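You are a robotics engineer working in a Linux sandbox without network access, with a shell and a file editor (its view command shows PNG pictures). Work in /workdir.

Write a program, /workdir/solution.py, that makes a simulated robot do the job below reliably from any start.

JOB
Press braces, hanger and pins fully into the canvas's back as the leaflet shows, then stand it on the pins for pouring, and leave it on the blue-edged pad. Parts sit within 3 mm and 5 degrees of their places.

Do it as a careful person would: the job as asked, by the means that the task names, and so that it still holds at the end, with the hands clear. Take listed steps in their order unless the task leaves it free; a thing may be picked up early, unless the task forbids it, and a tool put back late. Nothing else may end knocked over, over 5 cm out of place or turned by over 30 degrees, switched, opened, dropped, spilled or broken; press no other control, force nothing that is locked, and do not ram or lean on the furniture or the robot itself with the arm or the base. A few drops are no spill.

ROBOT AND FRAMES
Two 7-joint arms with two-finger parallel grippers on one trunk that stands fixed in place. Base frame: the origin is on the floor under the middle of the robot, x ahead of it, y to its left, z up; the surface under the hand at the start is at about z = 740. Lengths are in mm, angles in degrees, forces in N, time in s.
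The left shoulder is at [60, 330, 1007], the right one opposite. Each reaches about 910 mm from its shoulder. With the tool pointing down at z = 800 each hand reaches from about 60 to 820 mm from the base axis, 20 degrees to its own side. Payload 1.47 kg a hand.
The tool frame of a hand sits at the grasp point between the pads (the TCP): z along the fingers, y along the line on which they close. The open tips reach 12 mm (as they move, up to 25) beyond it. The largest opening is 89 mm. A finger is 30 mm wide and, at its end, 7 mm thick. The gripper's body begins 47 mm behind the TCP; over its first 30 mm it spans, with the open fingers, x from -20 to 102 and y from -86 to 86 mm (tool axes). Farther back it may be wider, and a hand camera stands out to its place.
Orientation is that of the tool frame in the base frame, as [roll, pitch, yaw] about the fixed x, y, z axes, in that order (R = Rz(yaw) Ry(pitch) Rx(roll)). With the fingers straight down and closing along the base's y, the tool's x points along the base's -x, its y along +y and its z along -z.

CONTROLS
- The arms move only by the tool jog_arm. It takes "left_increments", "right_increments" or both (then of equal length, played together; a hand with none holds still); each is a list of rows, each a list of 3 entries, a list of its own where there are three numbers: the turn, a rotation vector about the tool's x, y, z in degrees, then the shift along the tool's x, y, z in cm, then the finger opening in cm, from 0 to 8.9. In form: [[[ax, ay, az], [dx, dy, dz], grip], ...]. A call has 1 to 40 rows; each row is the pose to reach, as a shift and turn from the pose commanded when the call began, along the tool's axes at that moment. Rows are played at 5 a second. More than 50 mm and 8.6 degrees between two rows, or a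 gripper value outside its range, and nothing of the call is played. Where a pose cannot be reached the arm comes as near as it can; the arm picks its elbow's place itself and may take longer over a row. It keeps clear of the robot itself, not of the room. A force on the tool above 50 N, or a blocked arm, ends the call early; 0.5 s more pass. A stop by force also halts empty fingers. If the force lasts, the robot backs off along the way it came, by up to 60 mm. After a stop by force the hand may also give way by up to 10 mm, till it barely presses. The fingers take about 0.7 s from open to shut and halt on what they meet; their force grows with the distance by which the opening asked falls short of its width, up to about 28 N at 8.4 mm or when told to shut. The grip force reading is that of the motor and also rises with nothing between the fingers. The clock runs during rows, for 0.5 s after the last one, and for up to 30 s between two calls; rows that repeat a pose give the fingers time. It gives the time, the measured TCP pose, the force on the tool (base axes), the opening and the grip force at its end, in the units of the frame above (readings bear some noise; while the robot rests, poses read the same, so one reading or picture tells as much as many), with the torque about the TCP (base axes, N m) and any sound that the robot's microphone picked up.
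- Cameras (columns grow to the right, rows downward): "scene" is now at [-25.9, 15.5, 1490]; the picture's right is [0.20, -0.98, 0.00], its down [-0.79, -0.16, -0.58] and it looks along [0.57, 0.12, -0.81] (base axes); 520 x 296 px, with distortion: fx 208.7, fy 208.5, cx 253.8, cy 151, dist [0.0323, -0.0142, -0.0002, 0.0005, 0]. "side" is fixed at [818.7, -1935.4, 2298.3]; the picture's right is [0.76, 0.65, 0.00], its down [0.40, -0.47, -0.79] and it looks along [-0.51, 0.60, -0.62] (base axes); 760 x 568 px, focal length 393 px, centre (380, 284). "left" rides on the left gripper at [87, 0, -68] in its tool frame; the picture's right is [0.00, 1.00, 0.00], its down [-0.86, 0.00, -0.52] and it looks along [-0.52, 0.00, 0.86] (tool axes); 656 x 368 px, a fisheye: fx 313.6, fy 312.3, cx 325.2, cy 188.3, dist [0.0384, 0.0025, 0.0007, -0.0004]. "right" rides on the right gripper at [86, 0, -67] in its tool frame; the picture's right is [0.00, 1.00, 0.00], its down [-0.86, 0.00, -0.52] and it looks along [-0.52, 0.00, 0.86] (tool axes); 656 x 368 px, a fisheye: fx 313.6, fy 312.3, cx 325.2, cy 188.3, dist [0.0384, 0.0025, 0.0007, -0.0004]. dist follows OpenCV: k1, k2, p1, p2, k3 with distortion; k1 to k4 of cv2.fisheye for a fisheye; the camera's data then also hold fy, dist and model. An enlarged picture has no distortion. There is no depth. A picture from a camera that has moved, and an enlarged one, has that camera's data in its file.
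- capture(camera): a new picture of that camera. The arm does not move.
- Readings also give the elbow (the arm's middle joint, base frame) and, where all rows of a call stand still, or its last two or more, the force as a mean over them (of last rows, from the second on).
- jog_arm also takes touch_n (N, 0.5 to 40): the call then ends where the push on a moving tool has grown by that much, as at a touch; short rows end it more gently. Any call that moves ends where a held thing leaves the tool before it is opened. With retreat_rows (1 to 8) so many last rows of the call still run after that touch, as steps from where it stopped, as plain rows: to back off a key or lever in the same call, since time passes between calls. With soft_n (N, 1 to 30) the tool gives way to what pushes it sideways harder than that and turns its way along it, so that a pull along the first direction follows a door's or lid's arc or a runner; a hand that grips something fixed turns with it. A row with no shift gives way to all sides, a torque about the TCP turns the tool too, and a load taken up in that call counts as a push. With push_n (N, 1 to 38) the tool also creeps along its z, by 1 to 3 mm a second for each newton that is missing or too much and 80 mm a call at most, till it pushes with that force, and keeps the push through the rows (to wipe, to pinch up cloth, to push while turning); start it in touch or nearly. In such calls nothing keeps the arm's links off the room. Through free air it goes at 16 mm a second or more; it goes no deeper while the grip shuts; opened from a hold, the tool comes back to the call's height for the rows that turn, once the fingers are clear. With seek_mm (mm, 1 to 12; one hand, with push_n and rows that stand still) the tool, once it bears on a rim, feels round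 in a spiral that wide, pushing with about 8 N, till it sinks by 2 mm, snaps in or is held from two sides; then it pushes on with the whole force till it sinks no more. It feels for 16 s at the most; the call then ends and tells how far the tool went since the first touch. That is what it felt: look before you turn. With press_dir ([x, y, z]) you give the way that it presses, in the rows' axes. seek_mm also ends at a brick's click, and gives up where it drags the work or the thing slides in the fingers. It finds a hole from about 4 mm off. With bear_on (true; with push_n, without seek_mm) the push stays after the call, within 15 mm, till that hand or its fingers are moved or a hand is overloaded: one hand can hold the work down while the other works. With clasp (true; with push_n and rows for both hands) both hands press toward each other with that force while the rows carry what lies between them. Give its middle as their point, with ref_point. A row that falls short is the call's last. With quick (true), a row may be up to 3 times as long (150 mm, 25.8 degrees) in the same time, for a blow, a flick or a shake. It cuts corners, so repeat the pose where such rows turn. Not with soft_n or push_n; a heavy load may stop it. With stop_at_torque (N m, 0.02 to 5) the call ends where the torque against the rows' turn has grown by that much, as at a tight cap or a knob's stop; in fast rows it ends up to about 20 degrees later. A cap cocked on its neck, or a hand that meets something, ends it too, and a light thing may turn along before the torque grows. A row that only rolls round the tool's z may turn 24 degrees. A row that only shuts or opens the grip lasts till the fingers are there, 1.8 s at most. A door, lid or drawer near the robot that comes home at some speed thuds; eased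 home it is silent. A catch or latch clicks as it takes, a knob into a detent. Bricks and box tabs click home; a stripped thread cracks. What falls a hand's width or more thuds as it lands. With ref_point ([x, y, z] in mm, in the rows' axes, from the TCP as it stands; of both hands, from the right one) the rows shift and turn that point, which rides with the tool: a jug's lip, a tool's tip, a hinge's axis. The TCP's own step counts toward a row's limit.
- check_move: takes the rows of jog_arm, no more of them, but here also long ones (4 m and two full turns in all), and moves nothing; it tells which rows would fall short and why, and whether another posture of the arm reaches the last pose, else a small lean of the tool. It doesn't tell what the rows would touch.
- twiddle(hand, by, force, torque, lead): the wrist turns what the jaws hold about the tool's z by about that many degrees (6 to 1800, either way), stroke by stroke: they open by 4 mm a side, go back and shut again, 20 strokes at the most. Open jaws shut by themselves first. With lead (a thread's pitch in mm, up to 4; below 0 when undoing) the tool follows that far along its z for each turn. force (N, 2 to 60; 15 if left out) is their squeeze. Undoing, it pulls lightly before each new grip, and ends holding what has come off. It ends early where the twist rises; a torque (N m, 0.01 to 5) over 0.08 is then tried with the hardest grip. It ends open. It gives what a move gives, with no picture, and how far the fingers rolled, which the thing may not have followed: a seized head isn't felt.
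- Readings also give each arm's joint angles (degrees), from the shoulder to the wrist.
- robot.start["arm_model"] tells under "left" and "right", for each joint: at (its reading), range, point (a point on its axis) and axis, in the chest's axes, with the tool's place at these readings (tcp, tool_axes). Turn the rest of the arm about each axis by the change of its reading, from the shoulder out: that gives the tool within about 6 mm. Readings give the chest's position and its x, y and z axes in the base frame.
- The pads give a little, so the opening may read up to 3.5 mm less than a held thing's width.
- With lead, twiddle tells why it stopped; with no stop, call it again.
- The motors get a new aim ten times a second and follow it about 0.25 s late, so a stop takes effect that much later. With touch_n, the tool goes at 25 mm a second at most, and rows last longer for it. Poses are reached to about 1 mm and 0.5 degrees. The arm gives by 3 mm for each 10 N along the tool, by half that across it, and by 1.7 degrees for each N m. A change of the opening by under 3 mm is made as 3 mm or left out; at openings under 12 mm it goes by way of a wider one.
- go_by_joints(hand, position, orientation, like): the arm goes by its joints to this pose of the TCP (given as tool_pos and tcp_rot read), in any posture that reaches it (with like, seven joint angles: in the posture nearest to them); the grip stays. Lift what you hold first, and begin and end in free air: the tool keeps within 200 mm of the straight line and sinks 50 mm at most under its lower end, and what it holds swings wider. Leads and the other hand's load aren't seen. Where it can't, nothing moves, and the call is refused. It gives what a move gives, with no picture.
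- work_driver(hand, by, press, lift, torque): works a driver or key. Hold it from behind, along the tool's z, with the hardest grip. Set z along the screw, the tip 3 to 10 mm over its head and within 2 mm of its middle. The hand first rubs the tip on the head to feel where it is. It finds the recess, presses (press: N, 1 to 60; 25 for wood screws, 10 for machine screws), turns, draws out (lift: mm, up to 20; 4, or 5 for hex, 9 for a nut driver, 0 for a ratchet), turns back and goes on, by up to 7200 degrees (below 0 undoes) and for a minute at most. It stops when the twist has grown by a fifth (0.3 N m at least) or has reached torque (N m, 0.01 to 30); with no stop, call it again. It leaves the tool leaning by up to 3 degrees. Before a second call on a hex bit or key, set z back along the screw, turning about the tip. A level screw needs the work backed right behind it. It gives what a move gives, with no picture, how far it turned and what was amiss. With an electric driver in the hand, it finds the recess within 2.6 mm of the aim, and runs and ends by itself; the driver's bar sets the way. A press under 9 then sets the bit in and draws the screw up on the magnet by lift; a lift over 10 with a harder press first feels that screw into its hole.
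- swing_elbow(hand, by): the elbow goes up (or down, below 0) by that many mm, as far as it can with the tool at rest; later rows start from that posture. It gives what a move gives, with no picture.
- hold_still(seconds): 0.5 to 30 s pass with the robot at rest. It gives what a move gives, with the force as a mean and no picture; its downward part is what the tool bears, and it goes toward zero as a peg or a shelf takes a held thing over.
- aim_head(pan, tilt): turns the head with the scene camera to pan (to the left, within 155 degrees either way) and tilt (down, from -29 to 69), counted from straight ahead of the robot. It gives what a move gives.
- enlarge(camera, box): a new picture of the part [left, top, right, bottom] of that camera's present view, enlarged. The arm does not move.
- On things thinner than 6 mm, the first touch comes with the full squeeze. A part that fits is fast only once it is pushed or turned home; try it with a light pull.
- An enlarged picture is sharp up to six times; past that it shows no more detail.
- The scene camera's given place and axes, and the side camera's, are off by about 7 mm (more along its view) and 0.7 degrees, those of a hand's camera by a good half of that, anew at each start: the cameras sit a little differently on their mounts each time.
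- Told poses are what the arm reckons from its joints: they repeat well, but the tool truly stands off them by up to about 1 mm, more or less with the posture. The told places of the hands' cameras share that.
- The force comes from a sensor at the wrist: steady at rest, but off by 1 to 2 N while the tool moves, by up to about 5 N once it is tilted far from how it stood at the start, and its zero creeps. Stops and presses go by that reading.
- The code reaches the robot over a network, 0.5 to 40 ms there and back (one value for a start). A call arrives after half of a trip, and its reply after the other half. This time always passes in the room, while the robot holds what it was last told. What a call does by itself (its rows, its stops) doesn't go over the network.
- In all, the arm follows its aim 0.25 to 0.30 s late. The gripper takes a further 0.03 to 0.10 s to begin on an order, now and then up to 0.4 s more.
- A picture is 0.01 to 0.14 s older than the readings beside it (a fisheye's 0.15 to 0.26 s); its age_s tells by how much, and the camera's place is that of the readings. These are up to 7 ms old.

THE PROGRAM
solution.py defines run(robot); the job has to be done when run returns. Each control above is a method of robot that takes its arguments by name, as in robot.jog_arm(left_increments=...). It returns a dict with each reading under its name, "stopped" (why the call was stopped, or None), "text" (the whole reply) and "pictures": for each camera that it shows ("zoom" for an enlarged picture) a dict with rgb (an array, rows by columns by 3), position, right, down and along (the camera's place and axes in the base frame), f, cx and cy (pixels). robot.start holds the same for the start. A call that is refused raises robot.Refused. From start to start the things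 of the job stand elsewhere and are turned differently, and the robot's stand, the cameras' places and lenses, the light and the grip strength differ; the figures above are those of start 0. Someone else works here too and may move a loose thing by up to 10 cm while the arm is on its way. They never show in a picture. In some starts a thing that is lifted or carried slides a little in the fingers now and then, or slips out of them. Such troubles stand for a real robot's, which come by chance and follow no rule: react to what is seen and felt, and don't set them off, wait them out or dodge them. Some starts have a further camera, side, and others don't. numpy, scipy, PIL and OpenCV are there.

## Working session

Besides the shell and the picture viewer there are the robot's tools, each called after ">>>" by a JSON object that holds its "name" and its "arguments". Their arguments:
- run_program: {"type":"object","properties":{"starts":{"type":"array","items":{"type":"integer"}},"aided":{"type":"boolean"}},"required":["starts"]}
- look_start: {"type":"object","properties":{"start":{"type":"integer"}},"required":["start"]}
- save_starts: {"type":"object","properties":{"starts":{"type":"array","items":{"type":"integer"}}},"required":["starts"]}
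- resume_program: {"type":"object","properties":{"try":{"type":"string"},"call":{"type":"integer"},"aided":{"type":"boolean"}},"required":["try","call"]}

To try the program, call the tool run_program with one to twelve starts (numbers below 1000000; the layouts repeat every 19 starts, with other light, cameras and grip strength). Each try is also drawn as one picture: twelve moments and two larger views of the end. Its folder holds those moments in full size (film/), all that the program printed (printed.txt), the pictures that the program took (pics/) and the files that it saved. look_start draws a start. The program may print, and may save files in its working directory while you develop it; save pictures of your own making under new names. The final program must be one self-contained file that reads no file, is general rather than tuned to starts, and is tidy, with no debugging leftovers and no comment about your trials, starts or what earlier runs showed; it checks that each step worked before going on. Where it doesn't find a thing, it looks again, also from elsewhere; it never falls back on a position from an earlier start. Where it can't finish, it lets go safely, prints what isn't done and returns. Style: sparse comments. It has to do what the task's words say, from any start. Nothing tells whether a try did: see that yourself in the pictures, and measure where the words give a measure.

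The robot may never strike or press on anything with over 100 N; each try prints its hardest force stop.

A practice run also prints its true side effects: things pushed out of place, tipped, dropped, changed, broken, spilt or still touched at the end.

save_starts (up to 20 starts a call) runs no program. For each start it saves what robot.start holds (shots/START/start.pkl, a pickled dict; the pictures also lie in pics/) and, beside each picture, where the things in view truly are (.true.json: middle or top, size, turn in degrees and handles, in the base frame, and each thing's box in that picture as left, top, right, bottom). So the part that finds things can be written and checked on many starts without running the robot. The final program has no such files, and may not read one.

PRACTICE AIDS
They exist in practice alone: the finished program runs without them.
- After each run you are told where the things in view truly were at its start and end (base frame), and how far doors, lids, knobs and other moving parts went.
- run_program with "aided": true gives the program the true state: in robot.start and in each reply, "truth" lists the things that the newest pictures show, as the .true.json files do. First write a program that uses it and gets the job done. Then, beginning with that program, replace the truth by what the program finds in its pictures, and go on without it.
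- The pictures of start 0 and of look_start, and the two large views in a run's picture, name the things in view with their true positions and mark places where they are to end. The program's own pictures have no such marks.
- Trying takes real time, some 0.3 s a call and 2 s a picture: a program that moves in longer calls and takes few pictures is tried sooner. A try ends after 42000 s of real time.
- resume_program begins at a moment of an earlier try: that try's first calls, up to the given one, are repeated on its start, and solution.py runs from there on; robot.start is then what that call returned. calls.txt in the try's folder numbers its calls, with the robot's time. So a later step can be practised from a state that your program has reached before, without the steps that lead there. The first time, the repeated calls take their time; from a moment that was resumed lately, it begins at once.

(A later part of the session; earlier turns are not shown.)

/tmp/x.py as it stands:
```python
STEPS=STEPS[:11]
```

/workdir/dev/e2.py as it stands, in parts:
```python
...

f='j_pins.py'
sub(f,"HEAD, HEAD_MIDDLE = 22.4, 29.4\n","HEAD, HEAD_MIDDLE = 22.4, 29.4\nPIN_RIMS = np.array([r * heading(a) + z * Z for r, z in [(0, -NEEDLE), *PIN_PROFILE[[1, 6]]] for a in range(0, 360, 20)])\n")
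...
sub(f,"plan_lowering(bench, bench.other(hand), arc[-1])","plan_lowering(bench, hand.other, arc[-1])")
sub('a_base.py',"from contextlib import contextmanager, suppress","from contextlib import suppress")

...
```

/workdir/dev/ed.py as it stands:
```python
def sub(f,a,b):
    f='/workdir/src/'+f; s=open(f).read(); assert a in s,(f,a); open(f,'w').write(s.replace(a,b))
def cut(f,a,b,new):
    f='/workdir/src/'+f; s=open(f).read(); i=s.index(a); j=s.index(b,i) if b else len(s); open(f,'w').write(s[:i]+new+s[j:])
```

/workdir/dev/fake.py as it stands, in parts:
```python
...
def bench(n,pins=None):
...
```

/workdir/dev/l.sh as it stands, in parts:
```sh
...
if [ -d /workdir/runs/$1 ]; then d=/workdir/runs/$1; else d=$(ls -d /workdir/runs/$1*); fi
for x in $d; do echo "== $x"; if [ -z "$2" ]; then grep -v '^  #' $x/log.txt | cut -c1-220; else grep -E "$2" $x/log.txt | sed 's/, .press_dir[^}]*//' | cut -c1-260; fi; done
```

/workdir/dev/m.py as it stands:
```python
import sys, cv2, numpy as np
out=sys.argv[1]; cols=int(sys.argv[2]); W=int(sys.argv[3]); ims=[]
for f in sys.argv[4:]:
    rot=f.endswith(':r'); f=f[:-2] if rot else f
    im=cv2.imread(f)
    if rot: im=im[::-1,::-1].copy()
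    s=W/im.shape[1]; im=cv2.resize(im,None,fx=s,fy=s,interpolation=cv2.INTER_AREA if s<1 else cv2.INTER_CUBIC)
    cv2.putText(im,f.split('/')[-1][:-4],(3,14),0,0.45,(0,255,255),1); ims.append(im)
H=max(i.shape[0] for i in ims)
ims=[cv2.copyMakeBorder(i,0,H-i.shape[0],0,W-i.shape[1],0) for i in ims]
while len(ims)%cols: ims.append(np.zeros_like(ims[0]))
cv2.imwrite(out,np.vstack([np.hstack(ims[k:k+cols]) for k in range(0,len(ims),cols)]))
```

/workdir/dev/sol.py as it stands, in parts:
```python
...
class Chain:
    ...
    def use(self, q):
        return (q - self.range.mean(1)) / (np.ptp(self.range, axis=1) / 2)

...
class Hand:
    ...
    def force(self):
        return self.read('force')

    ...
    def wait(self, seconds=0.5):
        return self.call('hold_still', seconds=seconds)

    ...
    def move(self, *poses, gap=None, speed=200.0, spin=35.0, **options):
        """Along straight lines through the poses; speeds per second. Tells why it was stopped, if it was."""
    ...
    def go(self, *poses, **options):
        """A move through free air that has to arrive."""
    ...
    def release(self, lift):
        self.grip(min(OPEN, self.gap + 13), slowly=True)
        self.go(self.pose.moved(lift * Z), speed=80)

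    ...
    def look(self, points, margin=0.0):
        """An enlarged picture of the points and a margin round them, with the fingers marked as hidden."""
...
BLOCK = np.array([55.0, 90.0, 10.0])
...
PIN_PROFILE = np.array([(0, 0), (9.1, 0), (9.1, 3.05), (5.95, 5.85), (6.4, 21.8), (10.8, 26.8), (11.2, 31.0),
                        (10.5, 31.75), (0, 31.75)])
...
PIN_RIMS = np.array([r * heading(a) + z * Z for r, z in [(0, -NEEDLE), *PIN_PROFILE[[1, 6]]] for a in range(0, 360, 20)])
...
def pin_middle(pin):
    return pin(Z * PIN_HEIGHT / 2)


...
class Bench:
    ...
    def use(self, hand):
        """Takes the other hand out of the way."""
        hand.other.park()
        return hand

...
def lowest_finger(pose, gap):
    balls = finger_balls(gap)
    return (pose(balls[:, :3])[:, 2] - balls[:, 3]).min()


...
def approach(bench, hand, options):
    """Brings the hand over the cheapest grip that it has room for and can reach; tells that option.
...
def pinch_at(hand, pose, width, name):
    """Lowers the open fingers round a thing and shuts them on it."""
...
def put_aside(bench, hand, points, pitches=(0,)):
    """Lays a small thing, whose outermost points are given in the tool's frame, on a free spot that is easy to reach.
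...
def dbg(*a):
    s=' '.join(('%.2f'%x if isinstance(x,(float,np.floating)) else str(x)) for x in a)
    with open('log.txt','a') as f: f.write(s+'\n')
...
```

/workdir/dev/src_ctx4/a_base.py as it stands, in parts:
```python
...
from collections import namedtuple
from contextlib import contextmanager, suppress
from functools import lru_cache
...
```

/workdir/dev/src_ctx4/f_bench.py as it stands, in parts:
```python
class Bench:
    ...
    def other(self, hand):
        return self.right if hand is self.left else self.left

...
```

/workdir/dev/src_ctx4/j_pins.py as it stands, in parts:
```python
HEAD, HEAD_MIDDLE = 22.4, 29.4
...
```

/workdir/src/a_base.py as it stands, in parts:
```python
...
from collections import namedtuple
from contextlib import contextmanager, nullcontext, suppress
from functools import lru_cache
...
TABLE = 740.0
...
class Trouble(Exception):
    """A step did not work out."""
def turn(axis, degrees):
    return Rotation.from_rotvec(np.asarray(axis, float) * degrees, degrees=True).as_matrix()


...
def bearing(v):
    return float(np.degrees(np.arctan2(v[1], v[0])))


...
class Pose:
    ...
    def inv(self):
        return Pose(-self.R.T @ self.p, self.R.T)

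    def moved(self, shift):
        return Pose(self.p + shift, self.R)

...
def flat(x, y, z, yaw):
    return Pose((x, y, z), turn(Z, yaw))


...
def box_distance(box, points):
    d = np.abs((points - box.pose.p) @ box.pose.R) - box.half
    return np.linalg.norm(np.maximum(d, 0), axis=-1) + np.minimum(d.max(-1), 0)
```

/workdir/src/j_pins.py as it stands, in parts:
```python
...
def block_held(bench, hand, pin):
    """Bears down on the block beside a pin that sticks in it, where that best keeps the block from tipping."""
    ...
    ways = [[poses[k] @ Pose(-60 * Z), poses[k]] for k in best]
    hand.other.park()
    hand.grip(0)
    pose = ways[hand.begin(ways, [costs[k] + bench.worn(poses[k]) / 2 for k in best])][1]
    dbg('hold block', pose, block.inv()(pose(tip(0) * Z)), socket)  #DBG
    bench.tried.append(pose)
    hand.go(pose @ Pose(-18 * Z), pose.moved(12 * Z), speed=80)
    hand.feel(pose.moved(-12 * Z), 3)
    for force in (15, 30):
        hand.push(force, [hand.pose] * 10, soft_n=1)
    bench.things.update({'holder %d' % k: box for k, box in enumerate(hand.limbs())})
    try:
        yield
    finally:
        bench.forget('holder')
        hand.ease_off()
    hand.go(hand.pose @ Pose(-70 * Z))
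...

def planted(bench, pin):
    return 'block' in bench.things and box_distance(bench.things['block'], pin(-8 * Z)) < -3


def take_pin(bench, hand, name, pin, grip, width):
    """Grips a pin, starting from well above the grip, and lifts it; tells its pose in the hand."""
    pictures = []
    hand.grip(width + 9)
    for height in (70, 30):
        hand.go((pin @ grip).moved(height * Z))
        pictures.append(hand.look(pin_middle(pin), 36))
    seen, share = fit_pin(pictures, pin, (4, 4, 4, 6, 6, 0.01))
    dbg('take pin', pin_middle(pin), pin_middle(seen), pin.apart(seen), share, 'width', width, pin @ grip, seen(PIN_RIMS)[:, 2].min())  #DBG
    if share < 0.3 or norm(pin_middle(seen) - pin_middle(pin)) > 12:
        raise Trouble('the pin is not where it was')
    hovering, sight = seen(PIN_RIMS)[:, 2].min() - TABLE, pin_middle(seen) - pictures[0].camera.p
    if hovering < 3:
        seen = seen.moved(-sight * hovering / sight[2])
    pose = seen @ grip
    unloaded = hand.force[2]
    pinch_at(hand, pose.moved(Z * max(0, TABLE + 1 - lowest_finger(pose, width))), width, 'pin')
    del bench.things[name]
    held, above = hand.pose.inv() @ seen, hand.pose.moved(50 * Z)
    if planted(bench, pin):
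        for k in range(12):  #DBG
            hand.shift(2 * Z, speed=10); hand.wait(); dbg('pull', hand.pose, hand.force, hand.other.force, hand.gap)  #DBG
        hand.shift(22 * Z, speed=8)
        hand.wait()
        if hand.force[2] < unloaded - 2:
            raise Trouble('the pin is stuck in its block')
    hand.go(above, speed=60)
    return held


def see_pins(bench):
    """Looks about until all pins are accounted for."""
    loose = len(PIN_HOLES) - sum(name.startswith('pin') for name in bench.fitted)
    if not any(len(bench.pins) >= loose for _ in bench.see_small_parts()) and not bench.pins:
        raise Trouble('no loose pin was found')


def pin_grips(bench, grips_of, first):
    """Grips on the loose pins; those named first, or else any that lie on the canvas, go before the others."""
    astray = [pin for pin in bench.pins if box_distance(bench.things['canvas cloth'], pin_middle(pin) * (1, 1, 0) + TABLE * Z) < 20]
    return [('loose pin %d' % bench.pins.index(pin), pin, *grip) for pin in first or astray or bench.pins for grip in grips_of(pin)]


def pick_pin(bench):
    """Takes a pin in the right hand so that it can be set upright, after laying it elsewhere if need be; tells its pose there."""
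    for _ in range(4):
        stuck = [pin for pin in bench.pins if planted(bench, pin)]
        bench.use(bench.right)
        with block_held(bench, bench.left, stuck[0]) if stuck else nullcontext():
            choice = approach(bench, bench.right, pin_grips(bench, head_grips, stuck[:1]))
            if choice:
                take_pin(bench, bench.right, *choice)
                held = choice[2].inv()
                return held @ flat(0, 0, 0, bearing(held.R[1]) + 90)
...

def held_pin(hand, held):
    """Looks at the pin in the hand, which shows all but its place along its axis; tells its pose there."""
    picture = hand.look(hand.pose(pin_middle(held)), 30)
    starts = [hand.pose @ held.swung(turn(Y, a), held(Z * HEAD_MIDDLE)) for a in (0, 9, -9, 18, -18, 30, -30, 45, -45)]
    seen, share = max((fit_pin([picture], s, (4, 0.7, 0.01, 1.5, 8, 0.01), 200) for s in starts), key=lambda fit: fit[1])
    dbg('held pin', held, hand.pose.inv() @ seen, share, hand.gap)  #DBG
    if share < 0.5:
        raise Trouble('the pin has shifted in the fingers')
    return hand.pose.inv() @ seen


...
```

>>> {"name": "resume_program", "arguments": {"try": "runs/033_start11", "call": 424, "aided": true}}

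```text
start 11: the program ran to its end; ended at 870 s after 226 calls; force stops 1, the hardest at 102 N; side effects: none; picture: runs/038_start11/film.png
truly, at the start (base frame, mm): blue-edged pad top [505.0, 120.0, 740.0], turned -90.0 degrees; pouring canvas middle [539.0, 105.0, 749.0], turned 176.0 degrees; long brace middle [571.0, 474.0, 765.0], turned 3.0 degrees; short brace middle [574.0, 418.0, 765.0], turned -87.0 degrees; sawtooth hanger middle [338.0, -288.0, 746.0], turned 26.0 degrees; red push pin middle [402.0, -287.0, 750.0], turned -93.0 degrees; red push pin middle [517.0, -167.0, 770.0], turned 50.0 degrees; red push pin middle [544.0, -270.0, 750.0], turned -118.0 degrees; red push pin middle [523.0, -286.0, 750.0], turned -56.0 degrees; pin block middle [480.0, -195.0, 750.0], turned -90.0 degrees; brace rest middle [572.0, 446.0, 750.0], turned -87.0 degrees
truly, at the end (base frame, mm): blue-edged pad top [505.0, 120.0, 740.0], turned -90.0 degrees; pouring canvas middle [497.0, 83.0, 749.0], turned 90.0 degrees; long brace middle [497.0, 83.0, 753.0], turned -90.0 degrees; short brace middle [497.0, 83.0, 753.0], turned -90.0 degrees; sawtooth hanger middle [371.0, 82.0, 758.0], turned 90.0 degrees; red push pin middle [619.0, -76.0, 769.0], turned -64.0 degrees; red push pin middle [544.0, -171.0, 777.0], turned 37.0 degrees; red push pin middle [544.0, -270.0, 750.0], turned -118.0 degrees; red push pin middle [523.0, -286.0, 750.0], turned -56.0 degrees; brace rest middle [572.0, 446.0, 750.0], turned -87.0 degrees
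While fitting the first pin: the pin slipped in the fingers.
While fitting the first pin: the right hand did not get to its place (out of reach).
The canvas stands on its pins on the pad.
```

```bash
cd /workdir; sed -n 18,125p runs/038_start11/log.txt | sed 's/, .press_dir[^}]*//; s/ q \[[^]]*\]//' | cut -c1-230
```

```text
pin [ 548.2  -271.56  750.5 ] -26.90 86.55 0.86
pin [ 516.46 -165.66  776.81] -21.36 0.60 0.82
  #446 608s go_ r [300.0, -499.7, 1007.2] [179.9, -0.1, -35.0] F [-0.2, -0.6, -0.1] g 88.80   
  #447 608s jog r [299.7, -500.0, 1006.3] [-179.8, 0.3, -35.0] F [0.1, -0.7, 0.0] g 88.80   
  #448 609s jog l [299.9, 500.0, 1007.1] [180.0, -0.1, 35.0] F [-0.9, -0.4, -0.6] g 0.00   
  #449 612s go_ l [536.3, 291.4, 980.7] [-156.3, -0.1, -36.6] F [-1.5, -0.5, -0.8] g 0.00   
  #450 614s go_ l [425.0, -180.4, 870.0] [-150.5, 5.2, -116.0] F [-1.9, -0.5, -0.6] g 0.00   
  #451 615s jog l [424.3, -182.1, 841.1] [-150.2, 4.8, -115.9] F [-1.9, -0.6, -0.5] g 0.00   
hold block <[ 452.9 -190.   788.2] [-150.4    5.  -116. ]> [-0.  15.  17.5] [ 27.92 -37.02]
  #452 617s jog l [453.0, -190.2, 799.5] [-150.2, 4.8, -115.9] F [-1.8, -0.8, -0.3] g 0.00   
  #453 618s jog l [452.4, -190.1, 785.1] [-150.5, 5.2, -116.0] F [-2.2, -0.6, -0.2] g 0.00 {'touch_n': 3} stopped in row 5 (left hand): the force on the tool changed by as much as was asked; the commanded pose now li 
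  #454 621s jog l [452.5, -189.3, 784.5] [-149.5, 3.8, -116.0] F [-1.9, 0.0, 14.1] g 0.00 {'push_n': 15}  
  #455 623s jog l [452.2, -187.7, 782.9] [-146.3, 0.5, -116.1] F [-2.6, 2.3, 28.9] g 0.00 {'push_n': 30}  
  #456 625s go_ r [411.7, -431.5, 990.1] [-164.0, 9.2, 22.8] F [0.2, -0.4, -0.8] g 88.80   
  #457 627s go_ r [498.1, -309.0, 930.4] [-144.4, -18.8, 74.8] F [0.7, 0.0, -1.3] g 88.80   
  #458 629s go_ r [530.7, -176.7, 870.2] [-179.9, -65.6, 139.9] F [1.8, -0.4, -2.4] g 88.80   
  #459 630s jog r [530.8, -178.3, 862.4] [-179.7, -65.5, 139.6] F [1.9, -0.1, -2.3] g 88.80   
  #460 631s jog r [530.2, -178.8, 862.4] [-179.7, -65.5, 139.6] F [1.7, -0.1, -2.4] g 30.80   
  #461 632s jog r [530.9, -177.2, 861.8] [-179.7, -65.5, 139.6] F [1.5, -0.1, -2.7] g 30.80   
  #463 pic {'camera': 'right', 'box': [274, 244, 388, 357]}
  #464 634s jog r [530.7, -178.2, 821.7] [-178.6, -65.8, 139.2] F [1.6, -0.2, -2.7] g 30.80   
  #466 pic {'camera': 'right', 'box': [265, 210, 405, 350]}
take pin [ 516.46 -165.66  776.81] [ 517.47 -166.67  778.73] (2.43419655975514, 0.8644953811740076) 0.94 width 22.40 <[ 530.8 -177.6  792.2] [-179.5  -65.6  139.6]> 751.66
  #467 636s jog r [531.8, -178.1, 814.2] [178.6, -65.5, 141.2] F [1.4, -0.2, -2.5] g 30.80   
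  #468 637s jog r [531.7, -178.9, 813.8] [177.7, -65.1, 142.0] F [1.3, -0.3, -2.3] g 30.80   
  #469 638s jog r [531.4, -179.3, 794.4] [178.6, -65.4, 141.2] F [1.5, -0.2, -2.4] g 30.80 {'touch_n': 4}  
  #470 641s jog r [531.2, -178.5, 794.5] [177.9, -65.3, 142.0] F [2.6, 2.1, -2.5] g 22.80   
  #471 642s jog r [531.1, -178.5, 794.6] [177.9, -65.2, 142.0] F [3.1, 2.4, -4.6] g 22.80   
pull <[ 531.1 -178.5  794.6] [177.9 -65.2 141.9]> [ 3.   2.6 -4.5] [-2.8  2.  28.8] 22.80
  #474 645s jog r [531.1, -178.5, 794.7] [178.1, -65.1, 141.7] F [4.5, 3.5, -9.6] g 22.80   
pull <[ 531.1 -178.5  794.8] [178.3 -65.1 141.5]> [ 4.2  3.4 -9. ] [-2.8  2.3 29. ] 22.80
  #477 648s jog r [531.0, -178.5, 794.9] [178.4, -65.0, 141.4] F [5.0, 4.2, -13.6] g 22.80   
pull <[ 530.9 -178.5  795.1] [178.4 -65.  141.3]> [  4.7   4.  -13.2] [-3.1  2.4 28.9] 22.80
  #480 651s jog r [530.9, -179.8, 796.4] [179.2, -64.9, 140.6] F [4.0, 2.5, -15.2] g 22.80   
pull <[ 530.9 -179.8  796.5] [179.2 -65.  140.8]> [  3.5   2.2 -14.6] [-1.7  0.2 28.9] 22.80
  #482 652s jog r [530.9, -179.8, 796.6] [179.1, -64.9, 140.7] F [4.0, 3.0, -17.3] g 22.80   
pull <[ 530.8 -179.8  796.9] [179.2 -64.9 140.7]> [  4.1   3.1 -17.5] [-1.4  0.1 28.9] 22.80
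  #485 655s jog r [530.7, -180.1, 798.1] [179.5, -64.8, 140.4] F [4.2, 3.0, -20.3] g 22.80   
pull <[ 530.6 -180.   798.2] [179.4 -64.9 140.5]> [  4.    2.9 -20.1] [-1.2 -0.4 28.8] 22.80
  #487 657s jog r [529.9, -179.8, 799.8] [179.7, -64.8, 140.2] F [2.2, 1.5, -22.4] g 22.80   
pull <[ 529.7 -179.3  803.2] [179.8 -64.9 140.4]> [ -0.5  -1.7 -23.5] [-2.8  1.4 32.2] 22.80
  #489 659s jog r [529.3, -179.3, 804.6] [179.8, -64.8, 140.4] F [-0.7, -1.8, -24.7] g 22.80   
pull <[ 529.6 -179.3  804.8] [179.8 -64.8 140.4]> [ -0.3  -1.7 -24.3] [-3.5  1.8 33.5] 22.80
  #491 661s jog r [529.7, -179.3, 805.9] [179.8, -64.8, 140.4] F [-0.5, -1.7, -25.4] g 22.80   
pull <[ 530.  -179.3  806.1] [179.8 -64.8 140.4]> [ -0.1  -1.8 -25. ] [-3.9  2.  34.1] 22.80
  #493 662s jog r [529.8, -179.2, 808.4] [179.5, -64.7, 140.7] F [0.2, -1.5, -26.5] g 22.80   
pull <[ 530.2 -179.2  808.3] [179.7 -64.8 140.4]> [  0.3  -2.1 -26.2] [-4.9  2.6 35.3] 22.80
  #495 664s jog r [530.0, -179.1, 809.8] [179.8, -64.7, 140.4] F [-0.2, -2.0, -28.1] g 22.80   
pull <[ 530.3 -178.9  810.5] [179.7 -64.7 140.4]> [  0.3  -2.1 -27.4] [-5.5  3.2 36.7] 22.80
  #497 666s jog r [530.2, -179.4, 811.7] [179.6, -64.7, 140.5] F [0.2, -1.6, -29.0] g 22.80   
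pull <[ 530.5 -179.3  812.1] [179.8 -64.7 140.4]> [  0.4  -2.1 -27.9] [-5.6  3.2 37. ] 22.80
  #499 671s jog r [531.4, -175.5, 841.5] [177.5, -65.3, 142.4] F [1.8, 0.2, -2.5] g 0.00  stopped in row 14 (left hand): the force on the tool passed its limit at 102 N (the readings are from after th 
  #501 674s jog l [454.1, -188.2, 786.7] [-146.2, 1.6, -116.0] F [-2.2, -1.1, -0.8] g 0.00   
TROUBLE fitting the first pin the pin slipped in the fingers call 502
  #503 676s jog l [428.5, -177.0, 827.9] [-146.2, 1.6, -116.0] F [-1.9, -1.0, -0.9] g 0.00   
  #504 677s jog l [429.3, -175.8, 869.3] [-146.5, 2.0, -115.9] F [-2.2, -1.0, -1.0] g 0.00   
  #505 678s jog r [565.5, -206.0, 861.1] [177.8, -65.3, 142.1] F [1.6, 0.0, -2.9] g 0.00   
  #506 679s jog r [565.1, -205.8, 869.6] [177.8, -65.4, 142.0] F [1.7, -0.2, -2.8] g 0.00   
  #507 681s go_ r [535.0, -323.2, 956.0] [-145.3, -25.9, 74.8] F [0.8, 0.3, -1.9] g 0.00   
  #508 682s go_ r [433.8, -433.1, 1006.7] [-160.3, 3.9, 24.2] F [0.0, -0.1, -0.9] g 0.00   
  #509 684s go_ r [299.2, -499.6, 1006.8] [-180.0, 0.1, -35.0] F [0.0, -0.5, -0.5] g 0.00   
  #510 685s jog r [300.8, -500.2, 1007.3] [-179.9, 0.0, -35.1] F [-0.1, -0.5, -0.5] g 0.00   
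  #511 687s go_ l [483.2, -24.7, 985.1] [-152.7, -15.7, -75.5] F [-2.1, -0.9, -0.6] g 0.00   
  #512 688s go_ l [458.8, 106.3, 1053.6] [179.9, -29.1, -29.2] F [-2.2, -1.0, -0.3] g 0.00   
  #513 690s jog l [459.4, 107.7, 1053.2] [-180.0, -29.1, -29.8] F [-2.1, -1.2, -0.7] g 0.00   
  #514 692s jog l [459.5, 107.7, 1053.2] [-180.0, -29.1, -29.8] F [-2.3, -1.3, -0.7] g 88.80   
  #516 pic {'camera': 'left', 'box': [150, 10, 507, 347]}
canvas 0.78 <[497.7  82.4 758. ] [-0.  -0.  90.2]> [np.float64(0.7764497345482921), np.float64(0.15740480436649187)]
back up 1.88
   -> <[497.7  82.1 758. ] [-0.  -0.  90.2]> [{'centre': [497.0, 81.0, 749.0], 'yaw': 90.0, 'tilt': 0}]
lay out <[496.7  80.6 758. ] [ 0.   0.  90.2]> 1.72 0.05
  #517 696s go_ l [439.9, 347.4, 1025.1] [179.4, -14.3, 2.9] F [-1.7, -0.8, -0.9] g 88.80   
  #518 697s go_ l [299.8, 500.0, 1007.7] [179.5, -0.3, 35.0] F [-1.2, -0.5, -0.8] g 88.80   
  #519 698s jog l [300.0, 500.8, 1006.3] [-179.4, 0.2, 35.1] F [-1.1, -0.7, -1.0] g 88.80   
  #520 700s go_ r [372.6, -389.6, 983.6] [-170.9, -13.1, 22.6] F [0.0, -0.4, -0.8] g 0.00   
  #521 702s go_ r [389.9, -259.3, 955.5] [-179.7, -29.0, 78.1] F [0.0, -0.2, -1.3] g 0.00   
  #522 703s jog r [389.9, -259.2, 955.5] [179.7, -29.1, 78.4] F [0.1, 0.0, -1.1] g 0.00   
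  #523 704s jog r [390.0, -259.2, 955.6] [179.7, -29.1, 78.4] F [0.2, 0.0, -1.2] g 88.80   
  #525 pic {'camera': 'right', 'box': [148, 0, 495, 368]}
  #526 708s go_ r [603.5, -231.1, 955.6] [-179.9, -29.2, 10.7] F [-0.3, -0.6, -1.0] g 88.80   
  #527 709s jog r [603.7, -231.1, 956.0] [-179.9, -28.8, 10.7] F [-0.4, -0.7, -0.8] g 88.80   
  #529 pic {'camera': 'right', 'box': [134, 7, 515, 348]}
  #530 711s go_ r [479.9, -234.0, 1065.4] [-179.9, -28.9, 13.4] F [0.0, -0.7, -0.9] g 88.80   
  #531 712s jog r [480.1, -232.5, 1065.7] [-179.9, -29.4, 13.9] F [-0.2, -0.8, -0.8] g 88.80   
  #533 pic {'camera': 'right', 'box': [162, 0, 488, 368]}
pin [ 406.42 -284.03  750.26] 15.62 86.24 0.82
pin [ 516.7  -286.06  750.75] -164.64 85.02 0.69
pin [ 549.22 -271.64  750.14] -28.23 100.85 0.49
pin [ 548.19 -271.38  750.54] -26.74 86.60 0.85
pin [ 521.53 -165.5   781.32] -5.23 3.85 0.86
  #534 717s go_ r [567.0, -91.9, 978.8] [-152.7, -41.0, -12.2] F [0.1, -0.6, -1.6] g 88.80   
  #535 719s go_ r [505.2, -158.9, 869.6] [178.1, -61.4, -18.2] F [0.3, -1.6, -1.3] g 88.80   
  #536 720s jog r [505.4, -158.9, 868.5] [177.9, -61.4, -18.2] F [0.2, -1.7, -1.5] g 88.80   
  #537 721s jog r [505.5, -159.2, 868.4] [177.5, -61.0, -17.8] F [0.1, -2.0, -1.4] g 31.20   
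  #538 722s jog r [504.3, -159.9, 868.0] [177.9, -61.4, -18.2] F [0.2, -1.9, -1.2] g 31.20   
  #540 pic {'camera': 'right', 'box': [272, 236, 385, 348]}
  #541 724s jog r [505.7, -159.2, 828.1] [178.6, -61.2, -18.9] F [0.0, -2.1, -1.5] g 31.20   
  #543 pic {'camera': 'right', 'box': [263, 207, 403, 347]}
take pin [ 521.53 -165.5   781.32] [ 520.51 -165.42  784.49] (3.2719513573604395, 0.9221774075295149) 0.91 width 22.40 <[ 505.2 -159.3  798. ] [178.  -61.3 -18.2]> 757.46
  #544 726s jog r [504.0, -158.5, 820.7] [176.9, -61.7, -17.4] F [0.4, -1.7, -1.3] g 31.20   
  #545 727s jog r [504.0, -159.9, 820.9] [176.4, -62.4, -16.5] F [-0.1, -2.0, -1.5] g 31.20   
  #546 728s jog r [504.3, -158.3, 800.8] [177.2, -62.1, -17.7] F [0.1, -1.9, -1.3] g 31.20 {'touch_n': 4}  
  #547 732s jog r [503.9, -158.4, 800.4] [177.3, -62.1, -17.3] F [-0.1, -2.1, -1.4] g 22.80   
  #548 733s jog r [503.4, -158.6, 850.2] [177.0, -62.1, -17.1] F [0.2, -1.3, -4.0] g 22.30   
  #550 pic {'camera': 'right', 'box': [264, 188, 407, 330]}
held pin <[-20.6   0.   30.1] [180. -65.   0.]> <[-13.7  -0.8  41.3] [179.  -33.8   0.1]> 0.98 22.30
  #551 736s jog r [504.0, -159.0, 870.6] [177.4, -62.1, -17.6] F [1.2, -3.3, -5.5] g 22.80   
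  #552 738s go_ r [522.5, -104.2, 870.1] [-179.1, -33.7, 14.4] F [-0.8, -0.4, -1.9] g 22.30   
```

View /workdir/runs/038_start11/film.png

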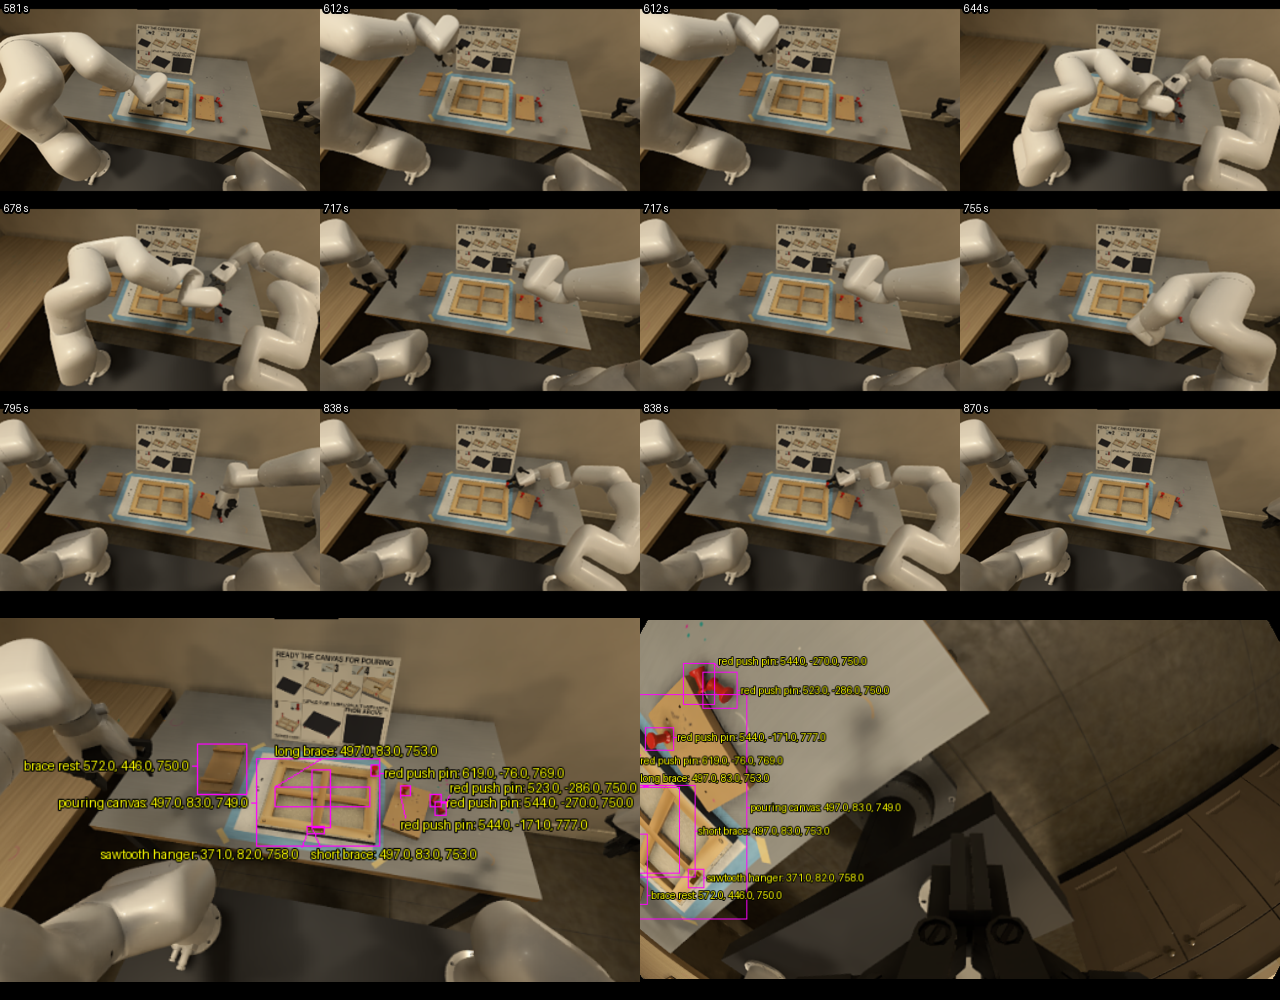

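```bash
cd /workdir
cat > /tmp/e.py <<'E'
from ed import *
cut('j_pins.py','def planted(','def take_pin(','')
sub('j_pins.py','def take_pin(bench, hand, name, pin, grip, width):\n    """Grips a pin, starting from well above the grip, and lifts it; tells its pose in the hand."""',
 'def grip_pin(bench, hand, name, pin, grip, width):\n    """Grips a pin, starting from well above the grip; tells its pose in the hand."""')
cut('j_pins.py','    unloaded = hand.force[2]\n','def see_pins(','''    pinch_at(hand, pose.moved(Z * max(0, TABLE + 1 - lowest_finger(pose, width))), width, 'pin')
    del bench.things[name]
    return hand.pose.inv() @ seen


def take_pin(bench, hand, *choice):
    hand.wait()
    unloaded = hand.force[2]
    held = grip_pin(bench, hand, *choice)
    hand.go(hand.pose.moved(40 * Z), speed=60)
    hand.wait()
    dbg('lifted', hand.force[2] - unloaded)  #DBG
    if hand.force[2] < unloaded - 1.5:
        raise Trouble('something clings to the pin')
    return held


def lever_out(bench, pin):
    """Tips a pin that sticks in the block over the rim of its flange, which draws the needle out."""
    hand, block = bench.right, bench.things['block'].pose
    away = block.R[:, 1] * np.sign(block.inv()(pin.p)[1])
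    rim = np.append(pin.p[:2], TABLE + 2 * BLOCK[2]) + PIN_PROFILE[1, 0] * away
    with block_held(bench, hand.other, pin):
        choice = approach(bench, hand, [(*option[:4], option[4] + 15 * abs((pin @ option[2]).R[:, 1] @ away))
                                        for option in grips_on(bench, pin, head_grips)])
        if not choice:
            raise Trouble('the pin in the block cannot be reached')
        grip_pin(bench, hand, *choice)
        head = pin(Z * HEAD_MIDDLE) - rim
        arc = [hand.pose.moved(turn(np.cross(Z, away), angle) @ head - head) for angle in range(8, 65, 8)]
        for pose in arc:  #DBG
            hand.move(pose, speed=10, touch_n=25); dbg('lever', hand.pose, hand.force, hand.other.force, hand.gap); hand.look(pin_middle(pin), 50)  #DBG
        hand.move(*arc[-1:], speed=10, touch_n=25)
        hand.release(50)


''')
cut('j_pins.py','def pin_grips(','def held_pin(','''def grips_on(bench, pin, kind):
    return [('loose pin %d' % bench.pins.index(pin), pin, *grip) for grip in kind(pin)]


def pin_grips(bench, kind):
    """Grips on the loose pins; any that lie on the canvas come first."""
    astray = [pin for pin in bench.pins if box_distance(bench.things['canvas cloth'], pin_middle(pin) * (1, 1, 0) + TABLE * Z) < 20]
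    return [option for pin in astray or bench.pins for option in grips_on(bench, pin, kind)]


def move_pin(bench):
    """Lays one of the loose pins where there is room to grip it."""
    for hand in (bench.right, bench.left):
        choice = approach(bench, bench.use(hand), pin_grips(bench, any_grips))
        if choice:
            return put_aside(bench, hand, take_pin(bench, hand, *choice)(PIN_RIMS), (65, -65) if choice[1].R[2, 2] < -0.85 else (0,))
    return None


def pick_pin(bench):
    """Takes a pin in the right hand so that it can be set upright; tells its pose there."""
    for _ in range(5):
        stuck = [pin for pin in bench.pins if 'block' in bench.things and box_distance(bench.things['block'], pin(-9 * Z)) < -2.5]
        choice = not stuck and approach(bench, bench.use(bench.right), pin_grips(bench, head_grips))
        if choice:
            take_pin(bench, bench.right, *choice)
            held = choice[2].inv()
            return held @ flat(0, 0, 0, bearing(held.R[1]) + 90)
        if stuck:
            lever_out(bench, stuck[0])
        else:
            move_pin(bench)
        see_pins(bench)
    raise Trouble('no pin could be picked up')


''')
sub('j_pins.py','for force in (15, 30):','for force in (15, 25):')
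sub('a_base.py','contextmanager, nullcontext, suppress','contextmanager, suppress')
E
cd dev; ./py /tmp/e.py; cd ..; dev/x.sh /tmp/st.py /tmp/x.py
```

```text
(no output)
```

>>> {"name": "resume_program", "arguments": {"try": "runs/033_start11", "call": 424, "aided": true}}

```text
start 11: the program ran to its end; ended at 879 s after 244 calls; force stops 0; side effects: none; picture: runs/039_start11/film.png
truly, at the start (base frame, mm): blue-edged pad top [505.0, 120.0, 740.0], turned -90.0 degrees; pouring canvas middle [539.0, 105.0, 749.0], turned 176.0 degrees; long brace middle [571.0, 474.0, 765.0], turned 3.0 degrees; short brace middle [574.0, 418.0, 765.0], turned -87.0 degrees; sawtooth hanger middle [338.0, -288.0, 746.0], turned 26.0 degrees; red push pin middle [402.0, -287.0, 750.0], turned -93.0 degrees; red push pin middle [517.0, -167.0, 770.0], turned 50.0 degrees; red push pin middle [544.0, -270.0, 750.0], turned -118.0 degrees; red push pin middle [523.0, -286.0, 750.0], turned -56.0 degrees; pin block middle [480.0, -195.0, 750.0], turned -90.0 degrees; brace rest middle [572.0, 446.0, 750.0], turned -87.0 degrees
truly, at the end (base frame, mm): blue-edged pad top [505.0, 120.0, 740.0], turned -90.0 degrees; pouring canvas middle [496.0, 81.0, 749.0], turned 90.0 degrees; long brace middle [496.0, 81.0, 753.0], turned -90.0 degrees; short brace middle [496.0, 81.0, 753.0], turned -90.0 degrees; sawtooth hanger middle [370.0, 81.0, 758.0], turned 90.0 degrees; red push pin middle [617.0, -78.0, 769.0], turned -64.0 degrees; red push pin middle [528.0, -188.0, 777.0], turned 40.0 degrees; red push pin middle [536.0, -291.0, 750.0], turned -3.0 degrees; red push pin middle [526.0, -310.0, 750.0], turned -77.0 degrees; brace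 rest middle [572.0, 446.0, 750.0], turned -87.0 degrees; pin block middle [477.0, -205.0, 750.0], turned -103.0 degrees
The canvas stands on its pins on the pad.
```

```bash
cd /workdir; sed -n 20,140p runs/039_start11/log.txt | sed 's/, .press_dir[^}]*//; s/ q \[[^]]*\]//' | grep -v -E 'go_ |pic ' | cut -c1-200; ls runs/039_start11/pics | grep png | head -30 | tr '\n' ' '
```

```text
  #447 610s jog r [299.4, -499.6, 1006.2] [180.0, 0.0, -35.0] F [-0.2, -0.7, 0.1] g 88.80   
  #448 611s jog l [300.2, 500.8, 1006.3] [-179.9, -0.1, 34.9] F [-1.1, -0.5, -0.3] g 0.00   
  #451 616s jog l [424.9, -180.5, 839.5] [-150.0, 4.6, -116.4] F [-1.9, -0.8, -0.4] g 0.00   
hold block <[ 452.9 -189.9  788.2] [-150.4    5.  -116. ]> [-0.  15.  17.5] [ 28.01 -36.96]
  #452 617s jog l [453.0, -190.0, 799.6] [-150.4, 5.0, -115.9] F [-2.1, -1.1, -0.5] g 0.00   
  #453 619s jog l [452.4, -189.4, 785.0] [-150.4, 5.0, -115.9] F [-2.1, -0.7, -0.1] g 0.00 {'touch_n': 3} stopped in row 5 (left hand): the force on the tool changed by as much as was asked; the comma
  #454 621s jog l [452.2, -188.8, 784.4] [-149.4, 3.6, -115.8] F [-1.9, 0.0, 13.7] g 0.00 {'push_n': 15}  
  #455 624s jog l [452.1, -187.3, 783.1] [-147.2, 0.5, -116.0] F [-2.5, 0.6, 24.2] g 0.00 {'push_n': 25}  
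  #459 631s jog r [533.7, -172.5, 865.9] [-179.7, -55.6, 159.5] F [1.4, -0.4, -1.9] g 88.80   
  #460 633s jog r [533.6, -171.7, 865.5] [-179.5, -55.7, 159.3] F [1.4, -0.7, -1.9] g 30.80   
  #461 634s jog r [533.6, -171.6, 865.5] [-179.5, -55.7, 159.3] F [1.4, -0.7, -2.0] g 30.80   
  #464 636s jog r [533.0, -171.8, 824.6] [-179.5, -55.8, 159.8] F [1.5, -0.3, -1.8] g 30.80   
take pin [ 516.41 -165.45  776.5 ] [ 516.83 -166.37  777.25] (1.3537755473286488, 0.9119783033897755) 0.96 width 22.40 <[ 533.5 -171.6  795. ] [-179.7  -55.8  159.8]> 750.17
  #467 638s jog r [533.8, -172.5, 816.0] [179.5, -55.1, 160.7] F [1.7, -0.7, -2.1] g 30.80   
  #468 639s jog r [533.3, -172.1, 816.0] [179.5, -55.2, 160.2] F [1.4, -0.5, -1.8] g 30.80   
  #469 640s jog r [533.9, -173.3, 796.1] [179.8, -54.4, 160.0] F [1.5, -0.7, -1.8] g 30.80 {'touch_n': 4}  
  #470 644s jog r [533.8, -172.5, 796.1] [179.1, -54.9, 160.9] F [2.4, 2.3, -1.8] g 22.80   
  #471 646s jog r [534.7, -172.5, 795.1] [180.0, -55.3, 160.4] F [-4.7, 0.1, -1.9] g 22.80 {'touch_n': 25}  
lever <[ 535.2 -172.5  795.2] [-179.8  -55.1  160.2]> [-4.5  0.2 -2. ] [-2.   0.7 23.8] 22.80
  #474 648s jog r [543.2, -175.0, 795.3] [179.6, -54.6, 160.5] F [-2.2, -2.6, -5.7] g 22.80 {'touch_n': 25}  
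lever <[ 543.3 -175.1  795.3] [179.7 -54.6 160.5]> [-2.  -2.6 -5.8] [ 3.4 -1.  21.8] 22.80
  #477 650s jog r [544.5, -175.1, 795.4] [179.5, -55.0, 160.6] F [-6.7, -6.1, -6.9] g 22.80 {'touch_n': 25}  
lever <[ 545.  -174.7  795.4] [179.6 -54.9 160.5]> [-5.5 -7.  -7.4] [ 3.4 -1.  21.9] 22.80
  #480 653s jog r [551.0, -171.5, 796.1] [179.5, -55.0, 160.6] F [-6.2, -6.0, -8.3] g 22.80 {'touch_n': 25}  
lever <[ 551.  -171.5  796.1] [179.5 -55.  160.6]> [-6.2 -6.  -8.3] [ 6.   2.5 22.7] 22.80
  #483 655s jog r [553.0, -171.8, 795.1] [179.2, -55.6, 161.0] F [-12.9, -5.1, -5.6] g 22.80 {'touch_n': 25}  
lever <[ 554.  -172.3  795. ] [179.  -55.3 161.1]> [-9.1 -6.6 -6.5] [ 7.6  1.  20.7] 22.80
  #486 657s jog r [555.8, -172.3, 794.4] [179.0, -55.5, 161.1] F [-19.6, -8.2, -0.3] g 22.80 {'touch_n': 25}  
lever <[ 557.1 -172.5  794.3] [178.9 -55.3 161.2]> [-15.5  -7.5  -2. ] [ 7.8  1.1 21.7] 22.80
  #489 660s jog r [565.0, -172.3, 792.0] [178.6, -54.4, 161.1] F [-9.9, -6.3, -0.5] g 22.80 {'touch_n': 25}  
lever <[ 565.8 -172.6  791.7] [178.7 -54.3 161.1]> [-7.4 -6.  -1.6] [11.   2.4 21.3] 22.80
  #492 662s jog r [566.3, -172.9, 791.3] [178.5, -54.7, 161.3] F [-3.4, -6.2, 2.2] g 22.80 {'touch_n': 25}  
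lever <[ 566.3 -173.   791.2] [178.3 -54.7 161.4]> [-2.7 -6.   2.5] [11.1  1.9 21.4] 22.80
  #495 665s jog r [566.3, -173.0, 791.2] [178.6, -54.8, 160.9] F [1.7, -6.5, 8.9] g 22.80 {'touch_n': 25}  
  #497 668s jog r [566.2, -172.6, 791.3] [178.5, -54.8, 161.2] F [1.4, -0.4, -2.0] g 35.50   
  #498 670s jog r [566.8, -169.0, 809.2] [178.4, -54.8, 161.1] F [1.3, -0.4, -1.9] g 35.50   right hand out of reach, approached as far as the arm can: row 3 (row 3: the arm is stretched; short by 13.
  #500 672s jog r [566.4, -173.4, 841.7] [178.6, -54.8, 161.0] F [1.4, -0.5, -2.0] g 35.50   
  #501 673s jog l [448.1, -190.1, 783.7] [-148.5, 1.0, -116.5] F [-5.9, -2.7, 6.5] g 0.00   
  #503 676s jog l [418.1, -171.3, 837.2] [-148.9, 1.6, -116.1] F [-2.2, -0.8, -0.6] g 0.00   
  #505 677s jog l [415.2, -174.7, 843.2] [-148.6, 1.2, -116.6] F [-2.3, -1.0, -0.8] g 0.00   
  #506 678s jog l [414.7, -174.9, 871.0] [-148.6, 1.2, -116.6] F [-2.4, -1.0, -0.7] g 0.00   
  #509 682s jog l [301.0, 499.5, 1006.9] [-179.8, 0.4, 35.1] F [-1.2, -0.6, -0.9] g 0.00   
  #510 683s jog r [564.1, -172.9, 869.1] [178.8, -54.9, 160.9] F [1.3, -0.4, -2.6] g 35.50   
  #515 689s jog r [390.3, -259.9, 955.9] [-179.8, -28.9, 78.3] F [0.0, 0.2, -1.2] g 35.50   
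  #516 691s jog r [390.4, -259.8, 955.2] [179.7, -29.1, 78.5] F [-0.1, 0.1, -1.3] g 88.80   
  #520 695s jog r [604.0, -230.3, 956.3] [-180.0, -29.4, 10.8] F [-0.4, -0.6, -0.7] g 88.80   
  #524 699s jog r [480.6, -232.8, 1065.4] [-179.9, -29.1, 13.5] F [-0.3, -0.6, -0.7] g 88.80   
pin [ 520.   -310.33  750.23] -162.71 87.18 0.61
pin [ 406.66 -283.61  751.23] 15.03 87.16 0.87
pin [ 543.48 -284.64  750.91] -24.26 86.01 0.72
pin [ 520.05 -310.37  750.4 ] -162.60 86.88 0.86
pin [ 521.55 -175.36  778.28] -2.42 10.72 0.80
  #528 705s jog r [299.9, -499.8, 1007.5] [179.9, 0.3, -35.0] F [-0.2, -0.6, -0.6] g 88.80   
  #529 706s jog l [300.7, 499.7, 1007.1] [-179.8, 0.3, 35.1] F [-1.3, -0.7, -0.8] g 0.00   
  #532 711s jog l [431.9, -186.3, 841.4] [-150.1, 5.0, -116.2] F [-2.0, -0.9, -0.5] g 0.00   
hold block <[ 461.2 -194.7  788.2] [-150.4    5.  -115.7]> [-0.   5.  17.5] [ 27.72 -38.31]
  #533 713s jog l [461.5, -195.3, 799.0] [-150.6, 4.7, -115.8] F [-2.1, -0.7, -0.8] g 0.00   
  #534 715s jog l [461.8, -195.5, 785.4] [-150.6, 5.3, -115.3] F [-2.2, -1.2, 0.0] g 0.00 {'touch_n': 3} stopped in row 5 (left hand): the force on the tool changed by as much as was asked; the comman
  #535 717s jog l [461.5, -194.7, 784.4] [-149.1, 3.8, -115.5] F [-2.7, 1.1, 14.2] g 0.00 {'push_n': 15}  
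  #536 720s jog l [461.3, -192.9, 783.1] [-146.9, 0.6, -115.4] F [-2.0, -0.1, 23.6] g 0.00 {'push_n': 25}  
  #540 727s jog r [538.1, -187.0, 861.9] [-158.2, -72.2, 119.6] F [2.2, -0.4, -3.1] g 88.80   
  #541 729s jog r [538.1, -187.1, 861.5] [-158.2, -72.2, 119.7] F [2.0, -0.5, -3.2] g 30.80   
  #542 730s jog r [537.6, -186.9, 860.4] [-158.2, -72.2, 119.7] F [2.0, -0.4, -3.2] g 30.80   
  #545 732s jog r [539.4, -187.7, 821.1] [-157.5, -72.8, 119.0] F [2.2, -0.4, -3.5] g 30.80   
take pin [ 521.55 -175.36  778.28] [ 521.41 -177.06  781.94] (4.036947321179806, 6.0125100798504025) 0.85 width 22.40 <[ 538.4 -187.4  790.8] [-158.1  -72.3  119.5]> 754.96
  #548 734s jog r [537.1, -189.9, 816.8] [-174.1, -69.1, 134.1] F [2.1, -0.8, -3.1] g 30.80   
  #549 734s jog r [536.3, -188.9, 815.6] [-174.1, -69.2, 134.8] F [2.1, -0.4, -2.9] g 30.80   
  #550 736s jog r [536.8, -189.5, 795.4] [-174.0, -69.2, 134.2] F [1.8, -0.2, -3.0] g 30.80 {'touch_n': 4}  
  #551 739s jog r [537.1, -189.2, 795.6] [-173.7, -69.3, 134.3] F [0.3, -2.0, -3.0] g 22.80   
  #552 740s jog r [537.8, -189.2, 795.3] [-172.3, -69.5, 133.2] F [-5.5, -2.7, -3.0] g 22.80 {'touch_n': 25}  
lever <[ 538.1 -189.3  795.3] [-172.2  -69.5  133.2]> [-4.5 -2.4 -2.9] [-3.   1.4 24.5] 22.80
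  #555 743s jog r [545.9, -190.6, 794.1] [-174.1, -69.4, 134.5] F [-4.8, -2.0, -3.0] g 22.30 {'touch_n': 25}  
lever <[ 545.9 -190.6  794.1] [-174.1  -69.4  134.5]> [-4.8 -2.  -3. ] [ 4.4 -1.6 21.4] 22.30
  #558 745s jog r [547.2, -190.4, 793.8] [-172.6, -69.5, 133.5] F [-12.4, -5.1, -3.0] g 22.30 {'touch_n': 25}  
lever <[ 547.9 -190.8  793.7] [-172.8  -69.3  133.6]> [-9.1 -3.4 -3.1] [ 4.3 -1.3 21.9] 22.30
  #561 748s jog r [549.8, -190.8, 793.1] [-171.8, -69.8, 133.0] F [-21.3, -6.4, -1.3] g 22.30 {'touch_n': 25}  
lever <[ 551.1 -191.1  793.3] [-172.1  -69.7  133.4]> [-18.5  -6.1  -2.1] [ 5.1 -1.5 21.5] 22.30
  #564 750s jog r [559.8, -192.8, 790.7] [-174.6, -69.0, 135.1] F [-15.3, -6.5, -3.0] g 22.30 {'touch_n': 25}  
lever <[ 560.5 -192.9  790.7] [-174.2  -69.   134.7]> [-14.6  -7.3  -3. ] [ 8.4  1.3 21.8] 22.30
  #567 752s jog r [561.4, -193.2, 790.4] [-174.4, -69.2, 134.9] F [-16.5, -9.3, 0.9] g 22.30 {'touch_n': 25}  
lever <[ 562.7 -193.6  789.9] [-174.8  -69.   135.1]> [-14.   -9.4   0.2] [ 8.9  0.9 21.4] 22.30
475_left.png 476_right.png 486_zoom.png 490_zoom.png 494_zoom.png 513_zoom.png 516_zoom.png 524_zoom.png 527_zoom.png 530_zoom.png 533_zoom.png 536_zoom.png 539_zoom.png 542_zoom.png 545_zoom.png 570_zoom.png 574_zoom.png 578_zoom.png 597_zoom.png 600_zoom.png 607_zoom.png 610_zoom.png 613_zoom.png 616_zoom.png 619_zoom.png 622_zoom.png 626_zoom.png 629_zoom.png 652_zoom.png 656_zoom.png 
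```

```bash
cd /workdir; P=runs/039_start11/pics; python3 dev/m.py dev/a.png 4 330 $P/516_zoom.png $P/524_zoom.png $P/527_zoom.png $P/533_zoom.png $P/536_zoom.png $P/539_zoom.png $P/545_zoom.png $P/578_zoom.png; sed -n 140,330p runs/039_start11/log.txt | grep -v '^  #' | cut -c1-200
```

```text
lever <[ 564.4 -193.5  789.4] [-174.   -70.1  134.7]> [-16.2 -13.9  10.3] [ 9.2  0.4 21.1] 22.30
lever <[ 567.4 -193.3  788. ] [-175.8  -69.7  136.4]> [-19.  -17.6  22.3] [ 9.4  0.4 20.9] 22.80
pin [ 406.63 -283.78  750.98] 14.95 87.56 0.87
pin [ 519.87 -310.03  749.4 ] -163.08 87.51 0.57
pin [ 540.98 -291.68  750.69] -21.33 87.98 0.61
pin [ 533.58 -188.15  796.78] -97.71 6.69 0.25
pin [ 519.88 -310.01  749.33] -163.20 87.73 0.56
pin [ 529.79 -187.27  783.12] -13.90 26.10 0.84
pin [ 540.87 -291.61  750.84] -20.98 84.08 0.68
pin [ 519.83 -310.    750.16] -162.70 86.42 0.84
take pin [ 406.63 -283.78  750.98] [ 407.83 -283.27  750.98] (1.3083562334442482, 0.39292136525700583) 0.81 width 22.40 <[ 420.9 -280.   770.2] [180.   22.6  15. ]> 740.54
lifted -0.30
held pin <[-20.6   0.   30.1] [180. -65.   0.]> <[-20.4  -0.   30.7] [178.8 -64.3  -0. ]> 1.00 22.30
held pin <[-20.4  -0.   30.7] [178.8 -64.3  -0. ]> <[-20.2   0.3  31. ] [178.6 -63.9  -0. ]> 0.99 22.30
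check canvas <[495.2  82.8 758. ] [-0.  -0.  90.1]> 0.83 [0.87 0.77]
holes [array([ 0.57, -0.75,  0.02])]
lay 8.22 [ 1.   0.1 -4.1] <[ 7.6 -0.4 -3.2] [-0.1  0.  -0.3]>
pushed 6.26 [ 0.8 -0.2  7. ] <[ 5.4  0.3 -2.5] [ 0.1  1.  -0.2]>
pushed 5.47 [ 1.  -0.7 11.2] <[ 4.6  0.5 -2.1] [ 0.3  1.3 -0.3]>
held pin <[-20.2   0.3  31. ] [178.6 -63.9  -0. ]> <[-20.7   0.4  29.9] [178.5 -66.1   0.1]> 0.98 22.30
set [ 0.7  -0.18 -5.68] 1.34
check canvas <[495.5  82.1 758. ] [-0. -0. 90.]> 0.72 [0.69 0.76]
press right 0 pin 2 [-158.8  -120.6    31.75] 5.28
    12 [-1.3 -1.6 10.9] [0.31 0.2  4.78] 0
    20 [-0.3 -1.1 19.8] [0.51 0.3  4.08] 0
    26 [-0.3 -1.2 25.9] [ 0.11 -0.6   0.08] 1
STATE 663 11 clock 871.60
```

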